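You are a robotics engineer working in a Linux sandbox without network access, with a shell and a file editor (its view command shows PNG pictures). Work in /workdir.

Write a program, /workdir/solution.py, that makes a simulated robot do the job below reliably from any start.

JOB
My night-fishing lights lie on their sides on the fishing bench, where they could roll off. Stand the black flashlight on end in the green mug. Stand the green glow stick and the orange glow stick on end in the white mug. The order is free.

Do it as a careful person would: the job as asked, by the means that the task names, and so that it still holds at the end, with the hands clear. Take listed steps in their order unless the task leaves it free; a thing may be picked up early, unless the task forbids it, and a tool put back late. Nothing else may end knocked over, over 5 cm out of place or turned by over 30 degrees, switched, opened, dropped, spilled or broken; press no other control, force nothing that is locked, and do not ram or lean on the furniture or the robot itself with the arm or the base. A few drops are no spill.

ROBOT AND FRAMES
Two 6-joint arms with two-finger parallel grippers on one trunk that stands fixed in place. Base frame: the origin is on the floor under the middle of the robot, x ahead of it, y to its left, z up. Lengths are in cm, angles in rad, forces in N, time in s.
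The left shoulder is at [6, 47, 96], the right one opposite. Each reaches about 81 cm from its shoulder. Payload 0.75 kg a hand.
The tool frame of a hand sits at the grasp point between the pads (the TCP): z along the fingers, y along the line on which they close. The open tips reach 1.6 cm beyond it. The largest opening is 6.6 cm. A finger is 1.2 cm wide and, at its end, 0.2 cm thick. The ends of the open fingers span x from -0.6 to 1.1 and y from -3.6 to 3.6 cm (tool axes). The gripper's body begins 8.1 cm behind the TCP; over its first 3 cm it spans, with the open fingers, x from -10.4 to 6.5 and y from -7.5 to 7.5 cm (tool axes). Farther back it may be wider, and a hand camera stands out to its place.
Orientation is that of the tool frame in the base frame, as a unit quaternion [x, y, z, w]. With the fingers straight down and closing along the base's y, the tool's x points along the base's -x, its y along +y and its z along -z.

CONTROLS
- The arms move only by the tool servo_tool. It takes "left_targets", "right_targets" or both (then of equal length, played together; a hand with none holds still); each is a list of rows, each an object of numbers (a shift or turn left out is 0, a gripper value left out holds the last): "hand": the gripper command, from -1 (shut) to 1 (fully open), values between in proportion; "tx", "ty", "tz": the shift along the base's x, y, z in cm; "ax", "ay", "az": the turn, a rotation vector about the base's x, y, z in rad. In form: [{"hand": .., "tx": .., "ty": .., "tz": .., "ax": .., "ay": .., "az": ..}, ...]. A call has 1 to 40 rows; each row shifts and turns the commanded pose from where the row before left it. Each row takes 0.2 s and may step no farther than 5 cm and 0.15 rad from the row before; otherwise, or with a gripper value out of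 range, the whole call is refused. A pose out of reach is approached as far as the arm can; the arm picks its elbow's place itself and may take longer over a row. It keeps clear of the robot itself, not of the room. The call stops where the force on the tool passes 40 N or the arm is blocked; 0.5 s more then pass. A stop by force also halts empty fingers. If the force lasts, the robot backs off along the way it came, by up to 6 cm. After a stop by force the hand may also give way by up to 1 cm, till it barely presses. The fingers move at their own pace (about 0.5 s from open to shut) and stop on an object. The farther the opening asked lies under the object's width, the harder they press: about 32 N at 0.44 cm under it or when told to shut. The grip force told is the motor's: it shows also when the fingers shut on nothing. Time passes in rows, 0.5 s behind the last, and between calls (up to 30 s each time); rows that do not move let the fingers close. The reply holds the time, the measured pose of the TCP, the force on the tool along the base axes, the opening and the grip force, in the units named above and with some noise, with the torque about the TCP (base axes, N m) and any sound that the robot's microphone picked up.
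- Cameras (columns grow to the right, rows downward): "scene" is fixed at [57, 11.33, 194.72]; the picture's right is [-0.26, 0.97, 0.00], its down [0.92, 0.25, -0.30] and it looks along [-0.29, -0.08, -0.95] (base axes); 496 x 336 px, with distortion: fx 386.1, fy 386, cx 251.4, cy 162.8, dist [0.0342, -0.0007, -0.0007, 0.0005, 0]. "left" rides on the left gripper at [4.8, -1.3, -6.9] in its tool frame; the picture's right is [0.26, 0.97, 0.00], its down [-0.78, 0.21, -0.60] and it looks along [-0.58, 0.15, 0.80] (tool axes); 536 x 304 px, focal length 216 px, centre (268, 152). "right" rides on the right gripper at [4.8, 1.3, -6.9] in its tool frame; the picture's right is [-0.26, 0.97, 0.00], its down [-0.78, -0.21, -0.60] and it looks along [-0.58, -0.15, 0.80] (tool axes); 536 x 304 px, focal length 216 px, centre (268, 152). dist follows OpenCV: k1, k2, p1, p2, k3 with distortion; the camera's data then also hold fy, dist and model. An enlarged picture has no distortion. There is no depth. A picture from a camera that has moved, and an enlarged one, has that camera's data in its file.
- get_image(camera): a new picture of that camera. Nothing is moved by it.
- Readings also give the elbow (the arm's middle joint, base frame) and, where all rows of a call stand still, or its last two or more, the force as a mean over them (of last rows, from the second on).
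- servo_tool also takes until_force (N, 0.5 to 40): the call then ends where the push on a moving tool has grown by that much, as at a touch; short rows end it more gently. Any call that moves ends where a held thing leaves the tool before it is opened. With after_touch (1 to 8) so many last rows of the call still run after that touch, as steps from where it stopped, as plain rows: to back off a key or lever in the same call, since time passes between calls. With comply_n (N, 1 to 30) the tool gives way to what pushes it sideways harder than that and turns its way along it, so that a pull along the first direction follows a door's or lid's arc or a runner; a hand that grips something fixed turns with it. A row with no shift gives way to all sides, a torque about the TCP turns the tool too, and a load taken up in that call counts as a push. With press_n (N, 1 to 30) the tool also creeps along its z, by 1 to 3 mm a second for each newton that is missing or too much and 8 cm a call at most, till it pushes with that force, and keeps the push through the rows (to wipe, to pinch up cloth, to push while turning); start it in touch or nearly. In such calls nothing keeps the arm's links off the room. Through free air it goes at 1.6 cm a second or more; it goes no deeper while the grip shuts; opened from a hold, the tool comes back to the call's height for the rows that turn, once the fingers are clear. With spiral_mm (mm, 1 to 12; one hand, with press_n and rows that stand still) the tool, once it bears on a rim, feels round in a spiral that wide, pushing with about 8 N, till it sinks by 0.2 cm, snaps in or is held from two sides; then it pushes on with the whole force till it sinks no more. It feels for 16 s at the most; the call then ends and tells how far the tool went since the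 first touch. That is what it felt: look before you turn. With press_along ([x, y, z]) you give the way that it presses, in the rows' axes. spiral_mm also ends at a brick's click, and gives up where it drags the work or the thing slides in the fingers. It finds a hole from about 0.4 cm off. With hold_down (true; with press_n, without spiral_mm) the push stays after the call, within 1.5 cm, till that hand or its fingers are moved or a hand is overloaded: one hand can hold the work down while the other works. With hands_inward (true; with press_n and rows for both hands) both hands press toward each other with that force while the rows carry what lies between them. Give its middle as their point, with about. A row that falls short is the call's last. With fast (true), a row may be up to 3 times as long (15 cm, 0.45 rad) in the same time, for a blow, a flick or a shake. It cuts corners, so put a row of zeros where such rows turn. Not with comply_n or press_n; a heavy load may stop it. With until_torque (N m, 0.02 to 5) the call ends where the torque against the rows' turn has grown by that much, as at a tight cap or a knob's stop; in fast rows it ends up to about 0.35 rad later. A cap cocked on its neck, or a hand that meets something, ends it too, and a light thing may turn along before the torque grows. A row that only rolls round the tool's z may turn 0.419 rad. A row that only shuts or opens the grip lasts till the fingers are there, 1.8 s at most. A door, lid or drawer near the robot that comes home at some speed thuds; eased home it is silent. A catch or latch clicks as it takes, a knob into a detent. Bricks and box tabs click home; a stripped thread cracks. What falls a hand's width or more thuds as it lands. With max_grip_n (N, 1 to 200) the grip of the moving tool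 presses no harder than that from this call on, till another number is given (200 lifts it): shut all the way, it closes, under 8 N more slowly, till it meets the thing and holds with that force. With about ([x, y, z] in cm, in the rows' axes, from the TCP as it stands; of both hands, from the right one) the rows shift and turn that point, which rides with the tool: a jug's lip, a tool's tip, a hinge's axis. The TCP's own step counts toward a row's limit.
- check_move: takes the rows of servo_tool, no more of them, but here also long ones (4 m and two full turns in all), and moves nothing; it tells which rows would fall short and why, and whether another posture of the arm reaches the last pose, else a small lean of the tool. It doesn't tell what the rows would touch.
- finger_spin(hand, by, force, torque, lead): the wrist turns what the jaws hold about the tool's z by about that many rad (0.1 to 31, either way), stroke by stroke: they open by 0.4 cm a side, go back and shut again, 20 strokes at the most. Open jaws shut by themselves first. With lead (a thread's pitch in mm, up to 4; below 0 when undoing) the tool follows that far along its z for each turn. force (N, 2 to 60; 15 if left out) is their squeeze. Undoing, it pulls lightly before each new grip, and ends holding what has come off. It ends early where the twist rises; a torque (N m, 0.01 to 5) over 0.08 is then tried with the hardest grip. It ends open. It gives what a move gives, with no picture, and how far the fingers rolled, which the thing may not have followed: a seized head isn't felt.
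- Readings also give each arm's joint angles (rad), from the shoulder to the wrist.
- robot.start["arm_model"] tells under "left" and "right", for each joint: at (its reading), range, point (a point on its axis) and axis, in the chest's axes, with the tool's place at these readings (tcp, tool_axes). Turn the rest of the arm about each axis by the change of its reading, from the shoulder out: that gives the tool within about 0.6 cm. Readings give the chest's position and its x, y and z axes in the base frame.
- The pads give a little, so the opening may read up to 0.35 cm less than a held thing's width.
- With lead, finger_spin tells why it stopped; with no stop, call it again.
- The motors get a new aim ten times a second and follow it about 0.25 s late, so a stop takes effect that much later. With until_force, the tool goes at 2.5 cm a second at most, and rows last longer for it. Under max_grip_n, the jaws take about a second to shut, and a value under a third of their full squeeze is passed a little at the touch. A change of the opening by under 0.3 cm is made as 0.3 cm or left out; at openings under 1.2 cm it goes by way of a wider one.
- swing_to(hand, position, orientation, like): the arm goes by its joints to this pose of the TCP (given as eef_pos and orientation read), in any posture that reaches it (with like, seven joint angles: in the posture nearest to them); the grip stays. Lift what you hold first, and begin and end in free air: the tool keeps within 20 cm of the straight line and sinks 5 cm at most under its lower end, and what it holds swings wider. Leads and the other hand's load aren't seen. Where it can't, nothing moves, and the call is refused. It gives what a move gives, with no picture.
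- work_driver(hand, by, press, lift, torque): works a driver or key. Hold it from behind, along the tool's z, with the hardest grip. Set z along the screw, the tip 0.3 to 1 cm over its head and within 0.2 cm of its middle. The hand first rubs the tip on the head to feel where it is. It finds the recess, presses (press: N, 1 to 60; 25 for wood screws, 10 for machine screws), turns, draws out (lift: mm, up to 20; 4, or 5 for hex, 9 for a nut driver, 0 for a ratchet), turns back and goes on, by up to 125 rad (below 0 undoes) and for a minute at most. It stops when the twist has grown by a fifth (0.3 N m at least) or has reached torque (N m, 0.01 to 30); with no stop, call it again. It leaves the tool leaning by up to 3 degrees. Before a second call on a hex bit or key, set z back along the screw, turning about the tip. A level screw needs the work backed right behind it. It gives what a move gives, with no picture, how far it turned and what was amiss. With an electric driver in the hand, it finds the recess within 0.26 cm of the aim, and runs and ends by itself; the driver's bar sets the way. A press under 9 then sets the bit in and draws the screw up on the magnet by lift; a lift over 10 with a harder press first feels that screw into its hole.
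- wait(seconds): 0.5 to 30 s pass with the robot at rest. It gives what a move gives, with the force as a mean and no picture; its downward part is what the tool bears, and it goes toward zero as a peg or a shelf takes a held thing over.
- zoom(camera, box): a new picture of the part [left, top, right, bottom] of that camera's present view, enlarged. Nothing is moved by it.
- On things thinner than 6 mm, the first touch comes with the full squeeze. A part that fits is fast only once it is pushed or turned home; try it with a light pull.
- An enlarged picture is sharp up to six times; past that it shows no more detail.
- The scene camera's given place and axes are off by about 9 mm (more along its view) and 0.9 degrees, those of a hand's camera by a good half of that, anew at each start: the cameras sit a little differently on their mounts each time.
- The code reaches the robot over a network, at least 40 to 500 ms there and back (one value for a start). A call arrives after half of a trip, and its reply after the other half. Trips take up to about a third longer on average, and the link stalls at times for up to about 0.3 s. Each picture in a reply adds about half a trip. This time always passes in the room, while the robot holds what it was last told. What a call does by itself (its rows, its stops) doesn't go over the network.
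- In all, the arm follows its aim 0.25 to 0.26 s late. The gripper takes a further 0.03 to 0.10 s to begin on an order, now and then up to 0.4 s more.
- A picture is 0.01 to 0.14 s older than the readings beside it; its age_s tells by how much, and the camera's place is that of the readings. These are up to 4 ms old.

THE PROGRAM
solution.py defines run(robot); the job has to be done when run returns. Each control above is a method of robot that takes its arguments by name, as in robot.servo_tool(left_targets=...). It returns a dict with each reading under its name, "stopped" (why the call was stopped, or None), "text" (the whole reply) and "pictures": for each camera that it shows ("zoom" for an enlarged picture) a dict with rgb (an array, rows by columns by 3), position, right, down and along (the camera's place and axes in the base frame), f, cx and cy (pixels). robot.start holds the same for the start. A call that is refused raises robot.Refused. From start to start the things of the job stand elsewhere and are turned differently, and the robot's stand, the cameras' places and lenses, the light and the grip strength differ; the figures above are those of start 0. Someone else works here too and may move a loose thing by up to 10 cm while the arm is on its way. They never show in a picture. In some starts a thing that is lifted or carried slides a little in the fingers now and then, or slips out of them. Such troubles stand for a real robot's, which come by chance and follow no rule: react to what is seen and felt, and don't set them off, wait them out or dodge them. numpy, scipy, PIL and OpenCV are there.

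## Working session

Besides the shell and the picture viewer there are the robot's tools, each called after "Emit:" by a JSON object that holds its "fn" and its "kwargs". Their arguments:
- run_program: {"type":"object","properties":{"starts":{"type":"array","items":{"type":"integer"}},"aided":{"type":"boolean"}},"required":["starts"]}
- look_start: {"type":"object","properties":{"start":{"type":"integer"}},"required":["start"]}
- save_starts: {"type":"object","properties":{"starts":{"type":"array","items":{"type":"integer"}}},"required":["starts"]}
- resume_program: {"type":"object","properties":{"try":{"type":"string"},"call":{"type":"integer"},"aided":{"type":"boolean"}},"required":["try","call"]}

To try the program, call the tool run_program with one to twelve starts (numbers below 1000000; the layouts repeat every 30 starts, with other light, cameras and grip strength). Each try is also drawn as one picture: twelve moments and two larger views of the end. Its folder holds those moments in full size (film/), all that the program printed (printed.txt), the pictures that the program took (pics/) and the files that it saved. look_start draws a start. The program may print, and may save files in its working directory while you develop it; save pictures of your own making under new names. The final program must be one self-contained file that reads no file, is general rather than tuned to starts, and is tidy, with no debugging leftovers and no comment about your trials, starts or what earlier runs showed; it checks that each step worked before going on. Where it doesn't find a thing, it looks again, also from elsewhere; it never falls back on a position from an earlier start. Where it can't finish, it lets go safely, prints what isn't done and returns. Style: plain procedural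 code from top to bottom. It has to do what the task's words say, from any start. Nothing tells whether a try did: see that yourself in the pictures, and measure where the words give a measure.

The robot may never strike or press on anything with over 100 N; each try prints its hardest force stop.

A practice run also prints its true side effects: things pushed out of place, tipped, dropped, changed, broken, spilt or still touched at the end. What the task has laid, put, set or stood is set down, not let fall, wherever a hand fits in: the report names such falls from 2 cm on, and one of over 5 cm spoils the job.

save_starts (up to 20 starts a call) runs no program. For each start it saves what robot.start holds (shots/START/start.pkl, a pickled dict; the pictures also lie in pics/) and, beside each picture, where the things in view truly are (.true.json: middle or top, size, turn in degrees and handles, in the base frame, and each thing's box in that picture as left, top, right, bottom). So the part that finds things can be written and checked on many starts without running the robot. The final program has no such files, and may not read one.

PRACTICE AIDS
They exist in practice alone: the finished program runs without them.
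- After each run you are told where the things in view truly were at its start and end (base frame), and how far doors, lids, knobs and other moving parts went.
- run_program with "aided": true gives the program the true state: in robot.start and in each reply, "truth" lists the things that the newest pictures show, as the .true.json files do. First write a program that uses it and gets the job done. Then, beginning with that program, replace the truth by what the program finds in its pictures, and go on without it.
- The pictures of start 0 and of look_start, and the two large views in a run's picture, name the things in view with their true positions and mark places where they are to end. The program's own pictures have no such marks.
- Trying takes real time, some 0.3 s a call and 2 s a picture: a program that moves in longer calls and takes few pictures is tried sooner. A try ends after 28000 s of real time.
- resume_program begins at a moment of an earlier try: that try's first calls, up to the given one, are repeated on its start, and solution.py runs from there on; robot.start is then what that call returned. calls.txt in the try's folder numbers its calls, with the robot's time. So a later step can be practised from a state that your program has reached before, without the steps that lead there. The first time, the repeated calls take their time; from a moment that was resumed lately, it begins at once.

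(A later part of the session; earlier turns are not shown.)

```bash
cd /workdir; ls runs; cat runs/008_start12/dev.txt | cut -c1-220; cat dev/wrap.py dev/load.py dev/show.py dev/ed.py
```

```text
003_start0
004_start23
005_start0
006_start0
006_start1
006_start10
006_start12
006_start19
006_start3
007_start2
008_start12
008_start2
008_start8
[8] survey: {'green mug': ([ 48.01, -23.12,  97.5 ]), 'white mug': ([44.12,  5.85, 97.5 ]), 'flashlight': ([ 38.01, -30.99,  89.9 ]), 'orange stick': ([39.86, 19.51, 88.7 ]), 'green stick': ([ 40.46, -11.75,  88.7 ])}[]
[9] swing: True [ 43.19 -22.86 109.14] q [ 0.58  0.32  1.03 -0.01  1.8   0.57]
[10] fit_mug: mug [ 48.14 -23.52  97.72] z[-0.01  0.03  1.  ] q 0.55 0.55
[10] fit_mug: mug [ 48.15 -23.53  97.71] z[-0.01  0.03  1.  ] q 0.55 0.55
[10] fit_mug: mug [ 36.42 -31.15  97.54] z[ 0.01 -0.    1.  ] q 0.12 0.31
[10] fit_mug: mug [ 57.81 -15.72  97.5 ] z[0. 0. 1.] q 0.00 0.00
[10] locate_mug: [ 47.98 -23.21  97.63] twist [-1.56  0.79 -0.01]
[11] swing: True [ 29.55 -47.35 115.96] q [-0.02 -0.36  1.6   0.01  1.89 -0.02]
[11] calibrate_scene: True [-0.03 -0.09  0.  ] [np.float64(0.97), np.float64(0.96)]
[11] plan_next: flashlight right direct True slant 57 inset 1.8 roll 0.0 gap 2.5 score 4.7
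[12] set_fingers: 6.6 -> 6.61 at [ 29.45 -47.35 115.94] F [11.4, 1.2, 7.7] play [ 4. 16. 10.  4.  4.  4.]
[13] swing: True [ 39.57 -42.32 102.03] q [-0.18  0.03  1.78  0.56  1.56 -1.95]
[14] fit_light: flashlight [ 37.54 -31.35  88.77] z[-0.2   0.98 -0.04] q 0.94 0.94
[15] go_to: True [ 39.06 -38.82  95.67] err [-0.04 -0.04  0.28] 0.4
[16] fit_light: flashlight [ 37.51 -31.19  89.06] z[-0.2   0.98 -0.03] q 0.96 0.96
[17] go_to: True [ 38.6  -36.54  92.58] err [-0.09 -0.25 -0.06] 0.5
[18] fit_light: flashlight [ 37.46 -31.2   89.38] z[-0.21  0.98 -0.02] q 0.86 0.86
[19] go_to: True [ 38.38 -35.41  91.11] err [-0.06 -0.18  0.01] 0.2
[21] set_fingers: 0.0 -> 3.91 at [ 38.16 -34.91  90.13] F [2.9, -0.8, 6.3] play [ 4. 16. 10.  4.  4.  4.]
[23] swing: True [ 47.07 -22.98 108.36] q [ 0.76 -0.03  1.81 -0.88  0.79 -1.98]
[24] fit_light: flashlight [-2.78 -0.05  2.62] z[-0.83  0.01  0.56] q 0.33 0.46
[24] fit_light: flashlight [-2.16  0.07  3.41] z[-0.67  0.01  0.75] q 0.32 0.39
[24] see_held: tip in light [ 0.89  0.07 -3.13] slant 56
[24] fit_mug: mug [ 48.1  -23.43  97.65] z[0.   0.01 1.  ] q 0.26 0.83
[24] locate_mug: [ 48.15 -23.29  97.65] twist [0.41 0.3  0.59]
[27] go_to: True [ 47.56 -23.39 108.56] err [-0.05  0.   -0.04] 0.3
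[28] fit_light: flashlight [-2.79 -0.06  2.63] z[-0.83  0.01  0.56] q 0.30 0.43
[28] fit_light: flashlight [-2.63 -0.13  2.85] z[-0.76 -0.02  0.65] q 0.59 0.69
[28] see_held: tip in light [ 0.93  0.05 -3.05] slant 50
[28] fit_mug: mug [ 48.09 -23.33  97.84] z[-0.06  0.03  1.  ] q 0.33 0.84
[28] locate_mug: [ 47.45 -23.06  97.83] twist [ 1.33 -3.07  1.89]
[30] go_to: True [ 46.97 -23.12 108.6 ] err [-0.01 -0.06 -0.1 ] 0.4
[31] fit_light: flashlight [-2.8  -0.05  2.58] z[-0.83  0.    0.56] q 0.28 0.31
[31] fit_light: flashlight [-2.17  0.08  3.4 ] z[-0.67  0.01  0.74] q 0.30 0.38
[31] see_held: tip in light [ 0.93  0.05 -3.05] slant 50
[31] fit_mug: mug [ 47.49 -23.07  97.9 ] z[-0.01  0.01  1.  ] q 0.37 1.00
[31] locate_mug: [ 47.44 -22.98  97.9 ] twist [ 1.65 -3.34  2.26]
[33] go_to: True [ 46.96 -23.04 104.81] err [0.02 0.06 0.  ] 0.4
[34] fit_light: flashlight [-2.7  -0.03  2.76] z[-0.8   0.01  0.6 ] q 0.35 0.38
[34] fit_light: flashlight [-1.93 -0.    2.48] z[-0.64  0.    0.77] q 0.20 0.31
[34] see_held: tip in light [ 0.93  0.05 -3.05] slant 50
[34] fit_mug: mug [ 47.54 -22.84  97.87] z[0. 0. 1.] q 0.30 0.91
[34] locate_mug: [ 47.56 -22.81  97.87] twist [ 1.79 -3.19  2.44]
[36] go_to: True [ 47.08 -22.87  99.48] err [-0.18  0.06  0.11] 0.3
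[38] set_fingers: 5.0 -> 5.02 at [ 47.13 -23.12  98.38] F [-0.6, 2.1, 4.8] play [ 2.53 17.7   9.32  1.6   2.22  1.98]
[40] set_fingers: 6.6 -> 6.61 at [ 43.46 -23.15 101.84] F [11.2, 9.7, -1.7] play [ 3.44 17.52  9.32  1.69  3.26  2.28]
[41] fit_mug: mug [ 47.58 -22.6   97.81] z[0. 0. 1.] q 0.55 0.55
[41] fit_mug: mug [ 47.58 -22.6   97.79] z[-0.  0.  1.] q 0.57 0.57
[41] locate_mug: [ 47.58 -22.6   97.78] twist [ 1.82 -3.26  2.47]
[41] fit_light: flashlight [ 47.37 -23.34  93.85] z[ 0.26 -0.01 -0.97] q 0.82 0.82
[41] light_colour: 0.92
[41] note_if_standing: True
[42] swing: True [ 30.27 -47.45 116.99] q [ 0.   -0.29  1.51 -0.03  1.97  0.01]
[47] survey: {'green mug': ([ 47.95, -23.22,  97.5 ]), 'white mug': ([44.17,  5.81, 97.5 ]), 'flashlight': ([ 47.74, -23.96,  93.57]), 'orange stick': ([39.83, 19.43, 88.7 ]), 'green stick': ([ 40.43, -11.83,  88.7 ])}['
[47] plan_next: orange stick left direct True slant 80 inset 4.0 roll 0.0 gap 2.2 score 4.0
[48] set_fingers: 4.0 -> 3.99 at [ 29.87  47.05 115.98] F None play [ 4. 16. 10.  4.  4.  4.]
[49] swing: True [ 41.33  24.27 102.76] q [ 0.48  0.2   1.43  0.18  1.51 -1.39]
[50] fit_light: orange stick [39.47 17.56 88.94] z[-0.32 -0.95  0.02] q 1.00 1.00
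[51] go_to: True [40.8  21.54 96.82] err [-0.3   0.06 -0.23] 0.5
[52] fit_light: orange stick [39.73 18.01 88.94] z[-0.31 -0.95  0.01] q 0.99 0.99
[53] go_to: True [40.8  21.34 92.9 ] err [-0.18 -0.01  0.07] 0.3
[54] fit_light: orange stick [39.85 18.25 89.03] z[-0.31 -0.95  0.02] q 0.94 0.94
[55] go_to: True [40.81 21.23 90.89] err [-0.09 -0.11 -0.05] 0.4
[57] set_fingers: 0.0 -> 1.48 at [40.5  21.04 89.94] F [2.9, -1.6, 12.9] play [ 3.44 16.   10.    4.06  4.    2.11]
[59] swing: True [ 45.17   4.94 109.43] q [ 1.16  0.55  1.14 -1.31  1.35 -1.58]
[60] fit_light: orange stick [-2.82 -0.02  1.58] z[-0.99  0.01  0.17] q 0.42 0.70
[60] fit_light: orange stick [-2.86  0.03  1.83] z[-0.99  0.01  0.17] q 0.39 0.64
[60] see_held: tip in light [ 0.55  0.06 -3.07] slant 80
[60] fit_mug: mug [43.78  6.13 97.56] z[ 0.03 -0.04  1.  ] q 0.24 0.48
[60] locate_mug: None twist [0. 0. 0.]
!! The white mug is not where it was.
[62] swing: True [ 44.44   9.76 115.19] q [ 1.    0.53  0.64 -0.67  1.68 -2.13]
[63] fit_light: orange stick [-2.65  0.01  1.44] z[-0.99  0.    0.14] q 0.55 0.85
[63] fit_light: orange stick [-2.72  0.05  1.8 ] z[-1.   -0.    0.08] q 0.57 0.89
[63] see_held: tip in light [ 0.58  0.01 -2.9 ] slant 82
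[63] fit_mug: mug [43.26  5.37 97.58] z[ 0.01 -0.    1.  ] q 0.15 1.00
[63] locate_mug: [43.4   5.34 97.58] twist [-0.15  0.43 -0.15]
[64] swing: True [ 44.01   5.35 110.11] q [ 1.15  0.36  1.48 -1.47  1.09 -1.4 ]
[65] fit_light: orange stick [-2.88  0.02  1.62] z[-0.99  0.01  0.16] q 0.38 0.61
[65] fit_light: orange stick [-2.8   0.09  1.8 ] z[-0.97  0.03  0.23] q 0.44 0.69
[65] see_held: tip in light [ 0.49  0.   -3.15] slant 81
[65] fit_mug: mug [43.88  6.41 97.6 ] z[ 0.   -0.03  1.  ] q 0.21 0.49
[65] locate_mug: None twist [-0.15  0.43 -0.15]
!! The white mug is not where it was.
[67] swing: True [ 44.59  10.34 114.9 ] q [ 0.98  0.32  1.02 -0.63  1.36 -2.18]
[68] fit_light: orange stick [-2.66  0.    1.51] z[-0.99  0.    0.15] q 0.53 0.83
[68] fit_light: orange stick [-2.74  0.04  1.82] z[-1.   -0.01  0.08] q 0.54 0.84
[68] see_held: tip in light [ 0.53  0.01 -2.92] slant 81
[68] fit_mug: mug [43.45  5.38 97.57] z[ 0.01 -0.    1.  ] q 0.17 1.00
[68] locate_mug: [43.54  5.31 97.58] twist [-0.32  0.73 -0.31]
[69] swing: True [ 44.02   5.3  110.36] q [ 1.15  0.36  1.46 -1.47  1.1  -1.41]
[70] fit_light: orange stick [-2.88  0.01  1.62] z[-0.99  0.    0.16] q 0.40 0.65
[70] fit_light: orange stick [-2.78  0.09  1.79] z[-0.97  0.02  0.23] q 0.44 0.69
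[70] see_held: tip in light [ 0.49 -0.   -3.14] slant 81
[70] fit_mug: mug [44.01  6.35 97.61] z[ 0.   -0.03  1.  ] q 0.22 0.51
[70] locate_mug: None twist [-0.32  0.73 -0.31]
!! The white mug is not where it was.
[72] swing: True [ 44.49  10.17 114.94] q [ 0.98  0.32  1.02 -0.64  1.36 -2.18]
[73] fit_light: orange stick [-2.66  0.01  1.53] z[-0.99  0.    0.15] q 0.54 0.86
[73] fit_light: orange stick [-2.74  0.03  1.8 ] z[-1.   -0.01  0.08] q 0.54 0.86
[73] see_held: tip in light [ 0.52 -0.   -2.91] slant 81
[73] fit_mug: mug [43.56  5.33 97.57] z[ 0. -0.  1.] q 0.17 1.00
[73] locate_mug: [43.61  5.25 97.59] twist [-0.51  0.92 -0.5 ]
[74] swing: True [ 44.14   5.42 110.21] q [ 1.15  0.36  1.47 -1.46  1.09 -1.41]
[75] fit_light: orange stick [-2.85 -0.03  1.64] z[-0.99  0.    0.17] q 0.41 0.69
[75] fit_light: orange stick [-2.77  0.08  1.81] z[-0.97  0.02  0.23] q 0.44 0.70
[75] see_held: tip in light [ 0.49  0.04 -3.11] slant 80
[75] fit_mug: mug [44.07  6.29 97.61] z[ 0.01 -0.03  1.  ] q 0.23 0.51
[75] locate_mug: None twist [-0.51  0.92 -0.5 ]
!! The white mug is not where it was.
[77] swing: True [ 44.59  10.37 114.9 ] q [ 0.98  0.32  1.02 -0.64  1.37 -2.18]
[78] fit_light: orange stick [-2.66  0.    1.51] z[-0.99  0.    0.15] q 0.52 0.83
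[78] fit_light: orange stick [-2.73  0.03  1.8 ] z[-1.   -0.01  0.08] q 0.53 0.84
[78] see_held: tip in light [ 0.54 -0.   -2.91] slant 81
[78] fit_mug: mug [43.64  5.28 97.58] z[0.01 0.   1.  ] q 0.15 1.00
[78] locate_mug: [43.72  5.3  97.57] twist [-0.47  1.22 -0.47]
[79] swing: True [ 44.37   5.37 110.18] q [ 1.14  0.36  1.47 -1.46  1.08 -1.41]
[80] fit_light: orange stick [-2.86  0.01  1.63] z[-0.99  0.    0.16] q 0.40 0.66
[80] fit_light: orange stick [-2.77  0.08  1.81] z[-0.97  0.02  0.23] q 0.44 0.70
[80] see_held: tip in light [ 0.48 -0.01 -3.13] slant 81
[80] fit_mug: mug [44.2  6.3 97.6] z[ 0.01 -0.03  1.  ] q 0.24 0.54
[80] locate_mug: [44.29  5.93 97.57] twist [-0.83  1.66 -2.08]
[83] go_to: True [ 45.24   5.98 108.91] err [-0.03  0.02 -0.07] 0.3
[84] fit_light: orange stick [-2.7   0.02  1.62] z[-0.99  0.    0.16] q 0.53 0.85
[84] fit_light: orange stick [-2.62  0.08  1.85] z[-0.97  0.02  0.23] q 0.55 0.86
[84] see_held: tip in light [ 0.46 -0.01 -2.97] slant 81
[84] fit_mug: mug [44.38  5.98 97.54] z[ 0.01 -0.    1.  ] q 0.27 0.61
[84] locate_mug: [44.47  5.98 97.53] twist [-0.82  2.13 -2.08]
[85] go_to: True [ 45.4    6.03 104.87] err [-0.21  0.06  0.01] 0.1
[86] fit_light: orange stick [-2.86 -0.01  1.67] z[-0.99 -0.    0.16] q 0.36 0.59
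[86] fit_light: orange stick [-2.77  0.07  1.85] z[-0.97  0.02  0.24] q 0.42 0.68
[86] see_held: tip in light [ 0.45  0.   -3.13] slant 81
[86] fit_mug: mug [44.55  6.09 97.36] z[-0.02  0.01  1.  ] q 0.15 0.38
[86] locate_mug: None twist [-0.82  2.13 -2.08]
!! The white mug is not where it was.
[88] swing: True [ 45.72  10.87 114.74] q [ 0.94  0.33  1.   -0.6   1.36 -2.21]
[89] fit_light: orange stick [-2.64  0.01  1.53] z[-0.99  0.    0.16] q 0.48 0.76
[89] fit_light: orange stick [-2.72  0.02  1.79] z[-1.   -0.01  0.08] q 0.52 0.83
[89] see_held: tip in light [ 0.54 -0.01 -2.89] slant 81
[89] fit_mug: mug [44.12  4.94 97.65] z[-0.    0.01  1.  ] q 0.16 1.00
[89] locate_mug: [44.09  5.09 97.61] twist [-0.46  2.03 -1.76]
[90] swing: True [ 44.74   5.21 110.22] q [ 1.14  0.37  1.43 -1.44  1.08 -1.43]
[91] fit_light: orange stick [-2.86  0.01  1.63] z[-0.99 -0.    0.16] q 0.41 0.67
[91] fit_light: orange stick [-3.64  0.08  2.14] z[-0.99  0.    0.15] q 0.38 0.66
[91] see_held: tip in light [ 0.48 -0.01 -3.13] slant 81
[91] fit_mug: mug [44.4   5.91 97.56] z[-0.   -0.01  1.  ] q 0.26 0.54
[91] locate_mug: [44.37  5.75 97.56] twist [-0.64  1.89 -2.45]
[92] go_to: True [ 45.33   5.79 108.9 ] err [-0.1   0.14 -0.12] 0.4
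[93] fit_light: orange stick [-2.85 -0.    1.62] z[-0.99 -0.    0.16] q 0.42 0.69
[93] fit_light: orange stick [-2.71  0.08  1.83] z[-0.97  0.02  0.23] q 0.44 0.70
[93] see_held: tip in light [ 0.48 -0.   -3.11] slant 81
[93] fit_mug: mug [44.43  5.87 97.5 ] z[0.   0.01 1.  ] q 0.27 0.58
[93] locate_mug: [44.45  5.93 97.5 ] twist [-0.57  2.02 -2.16]
[96] go_to: True [ 45.41   5.96 104.84] err [-0.11 -0.2  -0.12] 0.3
[97] fit_light: orange stick [-2.87 -0.04  1.71] z[-0.99  0.    0.17] q 0.38 0.66
[97] fit_light: orange stick [-3.52  0.04  2.2 ] z[-0.99  0.    0.16] q 0.33 0.60
[97] see_held: tip in light [ 0.42  0.05 -3.15] slant 80
[97] fit_mug: mug [44.53  6.07 97.36] z[-0.01  0.    1.  ] q 0.16 0.42
[97] locate_mug: None twist [-0.57  2.02 -2.16]
!! The white mug is not where it was.
[99] swing: True [ 45.86  10.61 114.96] q [ 0.95  0.35  0.98 -0.61  1.36 -2.21]
[100] fit_light: orange stick [-2.65  0.01  1.56] z[-0.99 -0.    0.16] q 0.49 0.78
[100] fit_light: orange stick [-2.73  0.02  1.81] z[-1.   -0.01  0.08] q 0.53 0.84
[100] see_held: tip in light [ 0.52 -0.01 -2.9 ] slant 81
[100] fit_mug: mug [44.11  4.95 97.61] z[-0.    0.01  1.  ] q 0.17 0.95
[100] locate_mug: [44.07  5.13 97.56] twist [-0.13  1.87 -1.76]
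[101] swing: True [ 44.58   5.19 110.23] q [ 1.14  0.37  1.45 -1.44  1.08 -1.42]
[102] fit_light: orange stick [-2.86  0.    1.64] z[-0.99 -0.    0.16] q 0.40 0.66
[102] fit_light: orange stick [-3.55  0.05  2.17] z[-0.99  0.    0.16] q 0.34 0.62
[102] see_held: tip in light [ 0.47 -0.01 -3.13] slant 81
[102] fit_mug: mug [44.37  5.93 97.52] z[ 0.   -0.01  1.  ] q 0.26 0.54
[102] locate_mug: [44.38  5.77 97.51] twist [-0.3   1.97 -2.46]
[103] go_to: True [ 45.33   5.81 108.85] err [0.06 0.18 0.08] 0.7
[104] fit_light: orange stick [-2.86 -0.    1.62] z[-0.99 -0.    0.16] q 0.42 0.69
[104] fit_light: orange stick [-3.6   0.08  2.15] z[-0.99  0.    0.15] q 0.37 0.63
[104] see_held: tip in light [ 0.48 -0.   -3.12] slant 81
[104] fit_mug: mug [44.5   5.88 97.49] z[0.01 0.01 1.  ] q 0.29 0.63
[104] locate_mug: [44.58  5.94 97.48] twist [-0.22  2.33 -2.16]
[105] go_to: True [ 45.54   5.97 104.83] err [-0.05  0.03  0.2 ] 0.3
[106] swing: True [ 52.56  19.28 102.78] q [ 0.55  0.6   0.79 -0.02  1.61  0.14]
[108] go_to: True [52.66 19.2  91.05] err [-0.08  0.1  -0.13] 0.3
[110] set_fingers: 2.6 -> 2.55 at [52.77 19.07 89.86] F [4.2, -2.6, 7.6] play [ 2.11 18.45 10.37  3.61  3.68  6.57]
[112] set_fingers: 6.6 -> 6.57 at [52.17 19.36 94.96] F [-1.4, 1.1, -8.3] play [ 1.85 21.47  7.77  3.61  1.95  6.57]
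[113] set_fingers: 6.6 -> 6.57 at [52.17 19.36 94.98] F [13.8, -8.5, -0.8] play [ 1.85 21.47  7.77  3.61  1.95  6.57]
[114] swing: False [51.49 19.6  99.27] q [ 0.55  0.51  1.08 -0.02  1.39  0.15]
[115] swing: False [ 51.67  19.36 109.78] q [ 0.55  0.7   0.36 -0.02  1.92  0.14]
!!    STOPPED 116 stopped in row 2 (left hand): the force on the tool changed by as much as was asked; the commanded pose now lies on the row's line, as far along as the tool got
[121] survey: {'green mug': ([ 47.95, -23.22,  97.5 ]), 'white mug': ([44.67,  5.85, 97.5 ]), 'flashlight': ([ 47.74, -23.96,  93.57]), 'orange stick': ([55.67, 18.67, 88.7 ]), 'green stick': ([ 40.43, -11.83,  88.7 ])}[
[121] plan_next: green stick right direct True slant 60 inset 3.0 roll 0.18 gap 1.4 score 3.8
[122] set_fingers: 4.0 -> 3.99 at [ 29.94 -47.47 117.57] F None play [ 3.44 17.52  9.32  1.69  3.26  2.28]
[123] swing: True [30.02 -5.78 99.71] q [ 1.26  0.48  1.2  -0.55  1.6   2.06]
[124] fit_light: green stick [ 41.57 -12.26  88.82] z[ 0.77 -0.64  0.03] q 0.91 0.91
[125] go_to: True [34.53 -8.14 95.93] err [-0.15 -0.04 -0.08] 0.4
[126] fit_light: green stick [ 41.05 -12.19  88.89] z[ 0.77 -0.64  0.02] q 0.86 0.86
[128] go_to: True [35.94 -8.89 92.62] err [0.11 0.13 0.07] 0.4
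[129] fit_light: green stick [ 40.95 -12.16  88.91] z[ 0.77 -0.64  0.02] q 0.82 0.82
[132] go_to: True [36.85 -9.29 90.85] err [0.07 0.12 0.01] 0.2
[134] set_fingers: 0.0 -> 1.44 at [37.24 -9.38 90.16] F [-1.0, 10.8, 19.9] play [ 4.79 21.67  8.01  2.22  3.09  1.92]
[136] swing: True [ 42.11  -1.61 110.27] q [0.88 0.79 0.22 0.06 1.77 2.12]
[137] fit_light: green stick [-3.37  0.03  3.56] z[-0.87  0.01  0.5 ] q 0.50 0.85
[137] fit_light: green stick [-3.3  -0.06  3.81] z[-0.86  0.    0.52] q 0.50 0.85
[137] see_held: tip in light [ 0.11  0.04 -4.16] slant 60
[137] fit_mug: mug [44.78  4.77 97.88] z[-0.05  0.04  1.  ] q 0.47 0.81
[137] locate_mug: [44.2   5.23 98.  ] twist [1.65 2.74 1.23]
[138] swing: True [ 46.71   3.92 110.37] q [0.7  0.67 0.74 0.82 1.1  2.26]
[139] fit_light: green stick [-3.37  0.02  3.57] z[-0.87  0.01  0.49] q 0.43 0.73
[139] fit_light: green stick [-2.34 -0.11  3.31] z[-0.75 -0.03  0.67] q 0.22 0.37
[139] see_held: tip in light [ 0.08  0.05 -4.16] slant 61
[139] fit_mug: mug [45.31  5.39 97.91] z[-0.02 -0.02  1.  ] q 0.25 0.68
[139] locate_mug: [45.    5.13 97.92] twist [2.26 1.46 2.37]
[142] go_to: True [ 47.13   3.68 110.79] err [-0.1  -0.04  0.32] 0.1
[143] fit_light: green stick [-3.36  0.03  3.57] z[-0.87  0.01  0.49] q 0.43 0.74
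[143] fit_light: green stick [-2.39 -0.02  3.03] z[-0.76 -0.02  0.65] q 0.19 0.33
[143] see_held: tip in light [ 0.09  0.04 -4.16] slant 60
[143] fit_mug: mug [44.89  5.13 97.87] z[-0.01 -0.02  1.  ] q 0.27 0.71
[143] locate_mug: [44.73  4.83 97.87] twist [2.5  0.13 2.91]
[146] go_to: True [ 46.86   3.4  106.74] err [-0.01  0.02 -0.27] 0.4
[147] fit_light: green stick [-3.38  0.02  3.58] z[-0.87  0.01  0.49] q 0.45 0.78
[147] fit_light: green stick [-2.29 -0.11  3.36] z[-0.74 -0.03  0.67] q 0.24 0.41
[147] see_held: tip in light [ 0.08  0.04 -4.17] slant 60
[147] fit_mug: mug [44.63  4.84 97.81] z[-0. -0.  1.] q 0.15 0.58
[147] locate_mug: None twist [2.5  0.13 2.91]
!! The white mug is not where it was.
[149] swing: True [ 30.06 -46.85 116.55] q [-0.   -0.32  1.54  0.01  1.94 -0.02]
[153] survey: {'green mug': ([ 47.95, -23.22,  97.5 ]), 'white mug': ([44.67,  5.85, 97.5 ]), 'flashlight': ([ 47.74, -23.96,  93.57]), 'orange stick': ([55.67, 18.67, 88.7 ])}['flashlight']
[153] swing: False [ 51.58  19.89 109.88] q [ 0.54  0.59  0.57 -0.02  1.79  0.1 ]
[155] swing: True [ 29.94  47.24 116.62] q [-0.02 -0.34  1.56  0.01  1.92 -0.01]
[156] swing: True [ 38.43 -35.24 109.27] q [ 0.35 -0.04  1.5  -0.    1.69  0.36]
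[157] fit_light: green stick [ 56.97 -38.32  88.84] z[ 0.96  0.26 -0.02] q 0.36 0.51
[157] fit_light: green stick [ 39.36 -39.13  88.68] z[-0.06  1.   -0.  ] q 0.06 0.06
[157] fit_light: green stick [ 43.98 -42.64  88.65] z[-0.56  0.83  0.01] q 0.22 0.33
[158] swing: True [ 29.67 -46.86 116.75] q [-0.01 -0.36  1.57  0.02  1.9  -0.01]
[159] swing: True [ 38.49 -14.65 107.82] q [ 0.8   0.41  0.94 -0.03  1.84  0.8 ]
[160] fit_light: green stick [ 55.63 -18.72  88.64] z[ 1.  -0.1  0. ] q 0.16 0.16
[160] fit_light: green stick [ 39.28 -19.45  88.68] z[-0.14  0.99  0.  ] q 0.06 0.06
[160] fit_light: green stick [ 44.57 -22.09  88.72] z[-0.7   0.71  0.  ] q 0.22 0.40
[161] swing: True [ 29.41 -46.86 116.8 ] q [-0.01 -0.37  1.58  0.02  1.91 -0.01]
[161] swing: False [ 29.94  47.24 116.62] q [-0.02 -0.34  1.56  0.01  1.92 -0.01]
[162] swing: True [ 29.88  47.18 116.05] q [-0.   -0.34  1.58 -0.01  1.9   0.01]
[163] swing: True [ 38.37  29.8  108.31] q [ 0.49  0.04  1.44 -0.01  1.68  0.49]
[164] fit_light: green stick [58.39 31.45 88.72] z[-0.3   0.95  0.  ] q 0.07 0.07
[164] fit_light: green stick [54.92 30.81 88.69] z[ 0.11  0.99 -0.  ] q 0.11 0.11
[164] fit_light: green stick [62.31 28.65 88.66] z[-0.69  0.72 -0.  ] q 0.11 0.11
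[165] swing: True [ 29.81  46.84 116.76] q [ 0.   -0.35  1.56  0.01  1.91 -0.  ]
!! The flashlight stands in the green mug.
!! Not done: the green stick does not stand in the white mug.
!! Not done: the orange stick does not stand in the white mug.
real time 704 cpu 24

# ======== dev logger
import pickle, time as _time, sys as _sys
np.set_printoptions(precision=2, suppress=True, linewidth=200)
_run, _LOG, _FITS, _OUT = run, [], [], open("dev.txt", "w")
def _p(*a): print(*a, file=_OUT, flush=True)
def print(*a, **k):
    import builtins
    builtins.print(*a, **k)
    if "file" not in k: builtins.print("!!", *a, file=_OUT, flush=True)
class _R:
    def __init__(s, robot): s.r, s.start, s.Refused = robot, robot.start, robot.Refused
    def __getattr__(s, name):
        def call(**k):
            out = getattr(s.r, name)(**k); _LOG.append((name, k, out))
            if out.get("stopped"): print("   STOPPED", len(_LOG) - 1, out["stopped"])
            return out
        return call
def _watch(name, show):
    f = globals()[name]
    def g(*a, **k):
        r = f(*a, **k); s = show(r, *a, **k)
        if s: _p(f"[{len(_LOG)-1}] {name}:", s)
        return r
    globals()[name] = g
def _idx(view):
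    return [i for i, l in enumerate(_LOG) if any(p["rgb"] is view["rgb"] for p in l[2].get("pictures", {}).values())][-1]
def _fit(r, view, corners, tag):
    _FITS.append((_idx(view), tag, project(view, place(r[0], corners)), r[1:], np.packbits(view["hidden"])))
    return None if view["f"] > 300 else f"{tag} {r[0][0]} z{r[0][1][:,2]} q {r[1]:.2f} {r[2]:.2f}"
_watch("fit_light", lambda r, view, name, *a, **k: _fit(r, view, light_corners(name), name))
_watch("fit_mug", lambda r, view, *a, **k: _fit(r, view, np.vstack([ring(MUG_RADIUS), ring(MUG_RADIUS) - 9.5 * UP]), "mug"))
_watch("survey", lambda r, robot, w: str({n: p[0] for n, p in w["things"].items()}).replace("array", "") + str(w["standing"]))
_watch("calibrate_scene", lambda r, robot, w, arms: f"{r} {w['scene_shift']} {[round(a['mount_fit'],2) for a in arms.values()]}")
_watch("locate_mug", lambda r, arm, *a: f"{r} twist {np.degrees(turn_vector(arm['twist']))}")
_watch("plan_next", lambda p, w: p and f"{p['name']} {p['hand']} direct {p['direct']} slant {np.degrees(p['hold'][0]):.0f} inset {p['hold'][1]} roll {p['roll']} gap {p['gap']:.1f} score {p['score']:.1f}")
_watch("go_to", lambda r, robot, arm, pose, *a, **k: f"{r} {pose[0]} err {arm['read'][0]-pose[0]} {np.degrees(np.linalg.norm(turn_vector(tool_pose(arm)[1]@pose[1].T))):.1f}")
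_watch("swing", lambda r, robot, w, arm, *a: f"{r} {arm['read'][0]} q {posture(arm)}")
_watch("set_fingers", lambda r, robot, arm, o: f"{o:.1f} -> {arm['width']} at {arm['read'][0]} F {_LOG[-2][2].get(arm['hand']+'_contact_force')} play {1000*arm['play']}")
_watch("see_held", lambda r, robot, arm, g: f"tip in light {place(inverse(arm['held'][1]), TIP)} slant {np.degrees(np.arccos(arm['held'][1][1][2,2])):.0f}")
_watch("light_colour", lambda r, v, n, c, p, g: g == -0.4 and f"{r:.2f}")
_watch("note_if_standing", lambda r, *a: str(r))
def run(robot):
    _LOG.append(("start", {}, robot.start)); t = _time.time()
    try: _run(_R(robot))
    finally:
        pickle.dump(_LOG, open("log.pkl", "wb")); pickle.dump(_FITS, open("fits.pkl", "wb")); _p("real time", round(_time.time() - t), "cpu", round(_time.process_time()))
import glob, pickle, json, time
exec(''.join(open(f).read() for f in sorted(glob.glob('/workdir/src/*.py'))))
np.set_printoptions(precision=2,suppress=True,linewidth=200)
def shot(s): return pickle.load(open(f'/workdir/shots/{s}/start.pkl','rb'))
def named(T):
    o={}
    st=sorted([t for t in T if t['name']=='glow stick'],key=lambda t:t['centre'][1]); mg=sorted([t for t in T if t['name']=='mug'],key=lambda t:t['centre'][1])
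    for t in T:
        if t['name']=='flashlight': o['flashlight']=lying(t['centre'],np.radians(t['yaw']))
    if len(st)==2:
        for n,t in zip(('green stick','orange stick'),st): o[n]=lying(t['centre'],np.radians(t['yaw']))
    if len(mg)==2:
        for n,t in zip(MUGS,mg):
            a=np.radians(t['yaw']); c=np.array(t['centre'])-1.87*level(a); c[2]=MUG_RIM; o[n]=(c,turn(a*UP))
    return o
def truth(s): return named(json.load(open(f'/workdir/shots/{s}/pics/000_scene.true.json'))['things'])
def drawhull(im,view,pose,corners,col=(255,0,255),K=1):
    px=(project(view,place(pose,corners))+.5)*K-.5
    cv2.polylines(im,[cv2.convexHull((np.clip(px,-1e4,1e4)*8).astype(np.int32))],True,col,1,cv2.LINE_AA,3)
def tile(ims,n,path='/workdir/dev/v.png'):
    H=max(i.shape[0] for i in ims); W=max(i.shape[1] for i in ims); o=np.zeros((H*((len(ims)+n-1)//n),W*n,3),np.uint8)
    for k,i in enumerate(ims):
        if i.ndim==2: i=np.dstack([np.clip(i*255,0,255).astype(np.uint8)]*3)
        o[k//n*H:k//n*H+i.shape[0],k%n*W:k%n*W+i.shape[1]]=i
    cv2.imwrite(path,o[:,:,::-1])
def log(r): return pickle.load(open(glob.glob(f'/workdir/runs/{r}*/log.pkl')[0],'rb'))
class Replay:
    """serves logged pictures in order"""
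    def __init__(s,L,i=1): s.L,s.i,s.start=L,i,L[0][2]
    def nxt(s,name):
        while s.L[s.i][0]!=name: s.i+=1
        s.i+=1; return s.L[s.i-1][2]
    def get_image(s,**k): return s.nxt('get_image')
    def zoom(s,**k): return s.nxt('zoom')
    def servo_tool(s,**k): return s.nxt('servo_tool')
"""show.py RUN first last [cols]: pictures of a run with the fits drawn"""
import sys; exec(open('/workdir/dev/load.py').read())
d=glob.glob(f'/workdir/runs/{sys.argv[1]}')[0]; L=pickle.load(open(d+'/log.pkl','rb')); F=pickle.load(open(d+'/fits.pkl','rb'))
a,b=int(sys.argv[2]),int(sys.argv[3]); kinds=sys.argv[4] if len(sys.argv)>4 else 'lr'; ims=[]
for i,l in enumerate(L):
    for k,p in l[2].get('pictures',{}).items():
        if a<=i<=b and k[0] in kinds and i>0:
            im=p['rgb'].copy(); t=''
            for j,tag,px,q,h in F:
                if j==i:
                    H=np.unpackbits(h)[:im.shape[0]*im.shape[1]].reshape(im.shape[:2]); cv2.drawContours(im,cv2.findContours(H,cv2.RETR_LIST,cv2.CHAIN_APPROX_NONE)[0],-1,(0,120,255),1)
                    cv2.polylines(im,[cv2.convexHull((np.clip(px,-1e4,1e4)*8).astype(np.int32))],True,(255,0,255) if q[1]>.45 else (255,0,0),1,cv2.LINE_AA,3); t+=f' {tag[:3]} {q[0]:.2f}/{q[1]:.2f}'
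            cv2.putText(im,f'{i}{t}',(3,14),0,.45,(255,255,255),3); cv2.putText(im,f'{i}{t}',(3,14),0,.45,(0,0,0),1); ims.append(im)
tile(ims,3)
def sub(path,*pairs):
    s=open(path).read()
    for a,b in pairs:
        assert a in s,(path,a)
        s=s.replace(a,b)
    open(path,'w').write(s)
def between(path,a,b,new):
    s=open(path).read(); i=s.index(a); j=s.index(b,i) if b else len(s)
    open(path,'w').write(s[:i]+new+s[j:])
A,B,C,D,E,F=['/workdir/src/'+n+'.py' for n in ('a_head','b_vision','c_plan','d_motion','e_survey','f_job')]
```

```bash
cd /workdir; python dev/show.py '008_start12' 56 90 lr
```

```text
(no output)
```

View /workdir/dev/v.png

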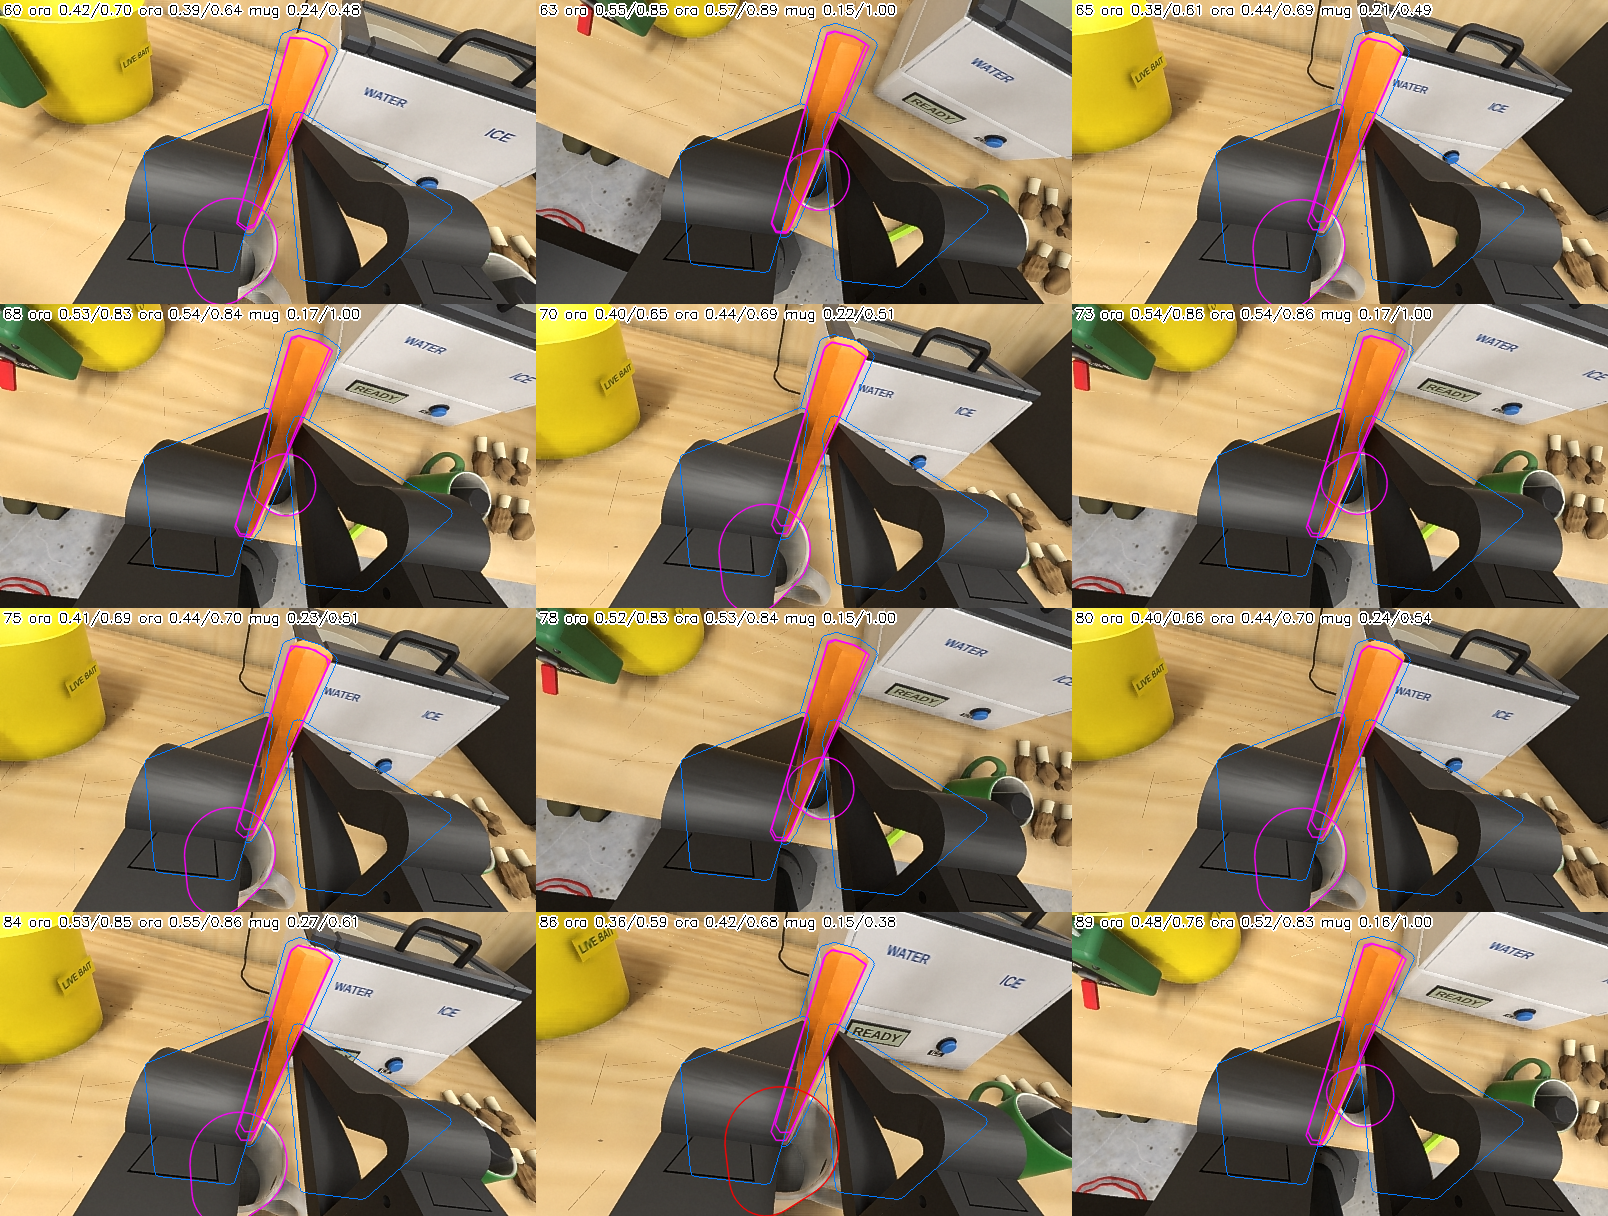

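```bash
cd /workdir; ls -la --time-style=full-iso runs/008_start*/calls.txt runs/008_start*/log.pkl; nproc; python dev/show.py '008_start12' 24 41 lr; cp dev/v.png dev/v1.png; grep -n "see_held" runs/008_start8/dev.txt | head -30
```

```text
-rw-r--r-- 1 agent agent     3479 1970-01-01 00:00:00.000000000 +0000 runs/008_start12/calls.txt
-rw-r--r-- 1 agent agent 31612827 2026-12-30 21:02:22.495113183 +0000 runs/008_start12/log.pkl
-rw-r--r-- 1 agent agent     3042 1970-01-01 00:00:00.000000000 +0000 runs/008_start2/calls.txt
-rw-r--r-- 1 agent agent 31579280 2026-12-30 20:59:35.455106137 +0000 runs/008_start2/log.pkl
-rw-r--r-- 1 agent agent     7971 1970-01-01 00:00:00.000000000 +0000 runs/008_start8/calls.txt
-rw-r--r-- 1 agent agent 68418280 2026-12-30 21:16:13.735148243 +0000 runs/008_start8/log.pkl
2
35:[41] see_held: tip in light [ 0.35 -0.03 -4.01] slant 60
59:[74] see_held: tip in light [ 0.34 -0.02 -4.2 ] slant 61
65:[76] see_held: tip in light [ 0.34 -0.02 -4.2 ] slant 61
71:[79] see_held: tip in light [ 0.33 -0.02 -4.2 ] slant 61
126:[145] see_held: tip in light [ 0.74 -0.03 -3.01] slant 57
132:[149] see_held: tip in light [ 1.4  -0.03 -3.11] slant 47
138:[152] see_held: tip in light [ 0.81 -0.02 -3.04] slant 57
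144:[156] see_held: tip in light [ 0.08 -0.11 -2.78] slant 26
150:[159] see_held: tip in light [ 0.81 -0.03 -3.03] slant 57
156:[161] see_held: tip in light [ 1.39 -0.03 -3.1 ] slant 46
162:[164] see_held: tip in light [ 0.82 -0.03 -3.04] slant 57
168:[168] see_held: tip in light [ 1.36 -0.03 -3.09] slant 46
```

View /workdir/dev/v1.png

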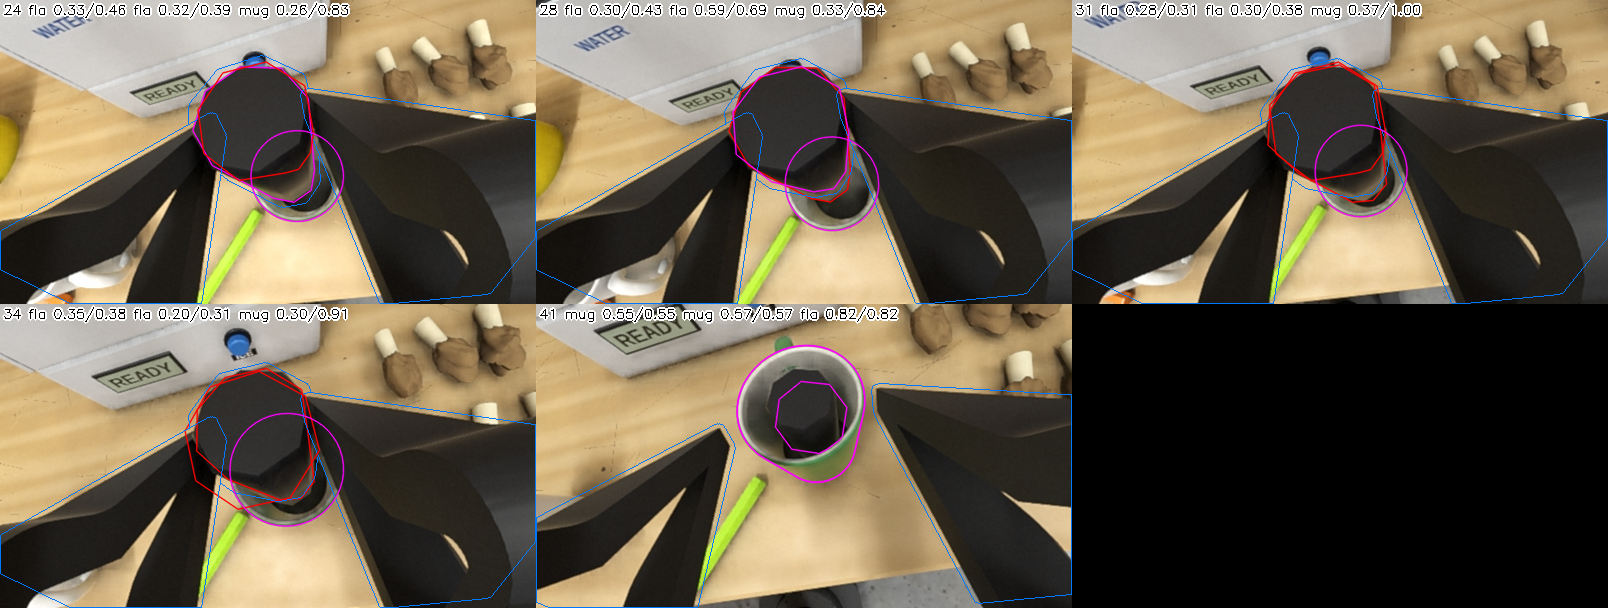

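```bash
cd /workdir; grep -n -B6 -A3 "STOPPED" runs/008_start8/dev.txt runs/008_start2/dev.txt | cut -c1-230 | sed 's/runs.008_//' | head -120; ls runs/008_start8; cat runs/008_start2/printed.txt | tail -20
```

```text
start8/dev.txt-89-[97] go_to: True [ 43.97 -34.03  96.36] err [-0.22 -0.29  0.01] 0.5
start8/dev.txt-90-[98] fit_light: flashlight [ 50.73 -32.54  89.18] z[ 0.99  0.16 -0.01] q 0.87 0.87
start8/dev.txt-91-[100] go_to: True [ 45.7  -33.34  92.83] err [ 0.16 -0.01  0.19] 0.6
start8/dev.txt-92-[101] fit_light: flashlight [ 50.63 -32.42  89.4 ] z[ 0.99  0.16 -0.02] q 0.84 0.84
start8/dev.txt-93-[102] go_to: True [ 46.57 -33.07  91.22] err [-0.13  0.08 -0.08] 0.4
start8/dev.txt-94-[104] set_fingers: 0.0 -> 3.86 at [ 47.1  -33.07  90.18] F [-12.5, -3.3, 0.7] play [ 2.18 16.   10.13  2.76  3.35  3.63]
start8/dev.txt:95:!!    STOPPED 105 stopped in row 9 (right hand): the held thing left the tool; the commanded pose is now the measured one
start8/dev.txt-96-!! The flashlight is not in the fingers.
start8/dev.txt-97-[106] swing: True [ 30.27 -46.88 116.59] q [ 0.   -0.34  1.56  0.    1.9   0.01]
start8/dev.txt-98-[112] survey: {'green mug': ([ 55.94, -23.51,  97.5 ]), 'white mug': ([55.9 , 11.61, 97.5 ]), 'orange stick': ([57.37, 10.2 , 95.58]), 'flashlight': ([ 47.13, -34.17,  89.9 ]), 'green stick': ([ 53.69, -
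--
start8/dev.txt-103-[116] go_to: True [ 41.7  -34.96  96.15] err [ 0.    0.07 -0.29] 0.6
start8/dev.txt-104-[117] fit_light: flashlight [ 48.36 -34.22  89.3 ] z[ 0.97  0.24 -0.01] q 0.99 0.99
start8/dev.txt-105-[119] go_to: True [ 43.24 -34.73  92.86] err [-0.2  -0.13 -0.22] 0.5
start8/dev.txt-106-[120] fit_light: flashlight [ 48.22 -34.06  89.44] z[ 0.97  0.24 -0.03] q 0.88 0.88
start8/dev.txt-107-[121] go_to: True [ 44.13 -34.66  91.23] err [-0.08  0.13  0.01] 0.5
start8/dev.txt-108-[123] set_fingers: 0.0 -> 3.74 at [ 44.64 -34.64  90.25] F [-13.2, -3.4, 2.9] play [ 2.18 16.    7.53  3.39  5.38  2.61]
start8/dev.txt:109:!!    STOPPED 124 stopped in row 8 (right hand): the held thing left the tool; the commanded pose is now the measured one
start8/dev.txt-110-!! The flashlight is not in the fingers.
start8/dev.txt-111-[125] swing: True [ 30.16 -47.02 116.33] q [-0.   -0.34  1.57  0.    1.9  -0.  ]
start8/dev.txt-112-[131] survey: {'green mug': ([ 55.93, -23.49,  97.5 ]), 'white mug': ([55.9 , 11.61, 97.5 ]), 'orange stick': ([57.37, 10.2 , 95.58]), 'flashlight': ([ 46.58, -35.08,  89.9 ]), 'green stick': ([ 53.69, 
--
start8/dev.txt-186-[185] go_to: True [ 51.21 -12.5   96.57] err [-0.32 -0.09 -0.26] 0.7
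start8/dev.txt-187-[186] fit_light: green stick [ 53.37 -11.29  88.58] z[ 0.45  0.89 -0.  ] q 0.67 0.96
start8/dev.txt-188-[188] go_to: True [ 52.24 -11.74  92.65] err [-0.04  0.07 -0.02] 0.2
start8/dev.txt-189-[189] fit_light: green stick [ 53.39 -11.13  88.51] z[ 0.45  0.9  -0.01] q 0.63 0.98
start8/dev.txt-190-[190] go_to: True [ 52.83 -11.25  90.57] err [-0.01  0.09  0.11] 0.6
start8/dev.txt-191-[192] set_fingers: 0.0 -> 1.43 at [ 53.03 -10.87  89.74] F [-7.4, -5.0, 10.3] play [ 2.25 16.84 10.56  3.36  5.45  3.88]
start8/dev.txt:192:!!    STOPPED 193 stopped in row 5 (right hand): the held thing left the tool; the commanded pose is now the measured one
start8/dev.txt-193-!! The green stick is not in the fingers.
start8/dev.txt-194-[194] set_fingers: 4.0 -> 3.99 at [ 52.45 -11.57  93.95] F [9.1, 6.3, 4.2] play [ 2.25 16.84 10.56  3.36  5.45  3.88]
start8/dev.txt-195-[196] swing: True [ 30.36 -46.89 118.07] q [ 0.02 -0.32  1.49 -0.03  1.95  0.02]
--
start8/dev.txt-268-[310] fit_light: green stick [ 48.22 -39.4   88.35] z[ 0.37  0.93 -0.  ] q 0.62 0.97
start8/dev.txt-269-[312] go_to: True [ 48.34 -39.13  96.35] err [-0.01  0.06  0.05] 0.4
start8/dev.txt-270-[313] fit_light: green stick [ 48.44 -39.2   88.23] z[ 0.37  0.93 -0.  ] q 0.61 0.90
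start8/dev.txt-271-[314] go_to: True [ 48.55 -38.92  92.23] err [-0.23 -0.1   0.04] 0.2
start8/dev.txt-272-[315] fit_light: green stick [ 48.53 -39.02  88.31] z[ 0.37  0.93 -0.01] q 0.56 0.82
start8/dev.txt-273-[316] go_to: True [ 48.64 -38.74  90.21] err [-0.05  0.12  0.03] 0.7
start8/dev.txt:274:!!    STOPPED 318 stopped in row 1 (right hand): the force on the tool passed its limit at 44 N (the readings are from after the stop); the commanded pose is now the measured one
start8/dev.txt-275-[318] set_fingers: 0.0 -> 2.42 at [ 48.27 -38.52  89.61] F [4.4, 2.1, 22.3] play [ 1.94 17.73  4.86  1.6   4.11  1.74]
start8/dev.txt-276-!! The green stick is not in the fingers.
start8/dev.txt-277-[319] set_fingers: 4.0 -> 4.03 at [ 48.27 -38.48  89.62] F [-2.2, -1.1, 0.0] play [ 1.94 17.73  4.86  1.6   4.11  1.74]
--
start2/dev.txt-108-[102] go_to: True [53.37 18.03 95.29] err [0.33 0.17 0.13] 0.4
start2/dev.txt-109-[103] fit_light: orange stick [61.42 15.22 88.65] z[ 0.99 -0.17 -0.01] q 0.87 0.87
start2/dev.txt-110-[104] go_to: True [55.11 17.02 92.28] err [-0.21 -0.21  0.05] 0.3
start2/dev.txt-111-[105] fit_light: orange stick [61.31 15.16 88.51] z[ 0.99 -0.17 -0.04] q 0.89 0.89
start2/dev.txt-112-[108] go_to: True [56.18 16.42 90.6 ] err [-0.04  0.04 -0.26] 0.3
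start2/dev.txt-113-[110] set_fingers: 0.0 -> 1.42 at [56.96 16.17 90.14] F [-18.7, 12.4, 6.8] play [ 1.6  20.96 10.46  3.55  1.87  2.34]
start2/dev.txt:114:!!    STOPPED 111 stopped in row 6 (left hand): the held thing left the tool; the commanded pose is now the measured one
start2/dev.txt-115-!! The orange stick is not in the fingers.
start2/dev.txt-116-[112] set_fingers: 4.0 -> 4.0 at [56.49 15.9  96.22] F [1.7, -0.6, -0.4] play [ 1.6  20.96 10.46  3.55  1.87  2.34]
start2/dev.txt-117-[113] swing: False [54.16 16.77 99.16] q [ 0.6   0.34  1.47 -0.19  0.68  0.6 ]
calls.txt
dev.txt
film
film.png
fits.pkl
log.pkl
pics
printed.txt
solution.py
The orange stick is not where it was.
   STOPPED 111 stopped in row 6 (left hand): the held thing left the tool; the commanded pose is now the measured one
The orange stick is not in the fingers.
The flashlight stands in the green mug.
The green stick stands in the white mug.
The orange stick stands in the white mug.
```

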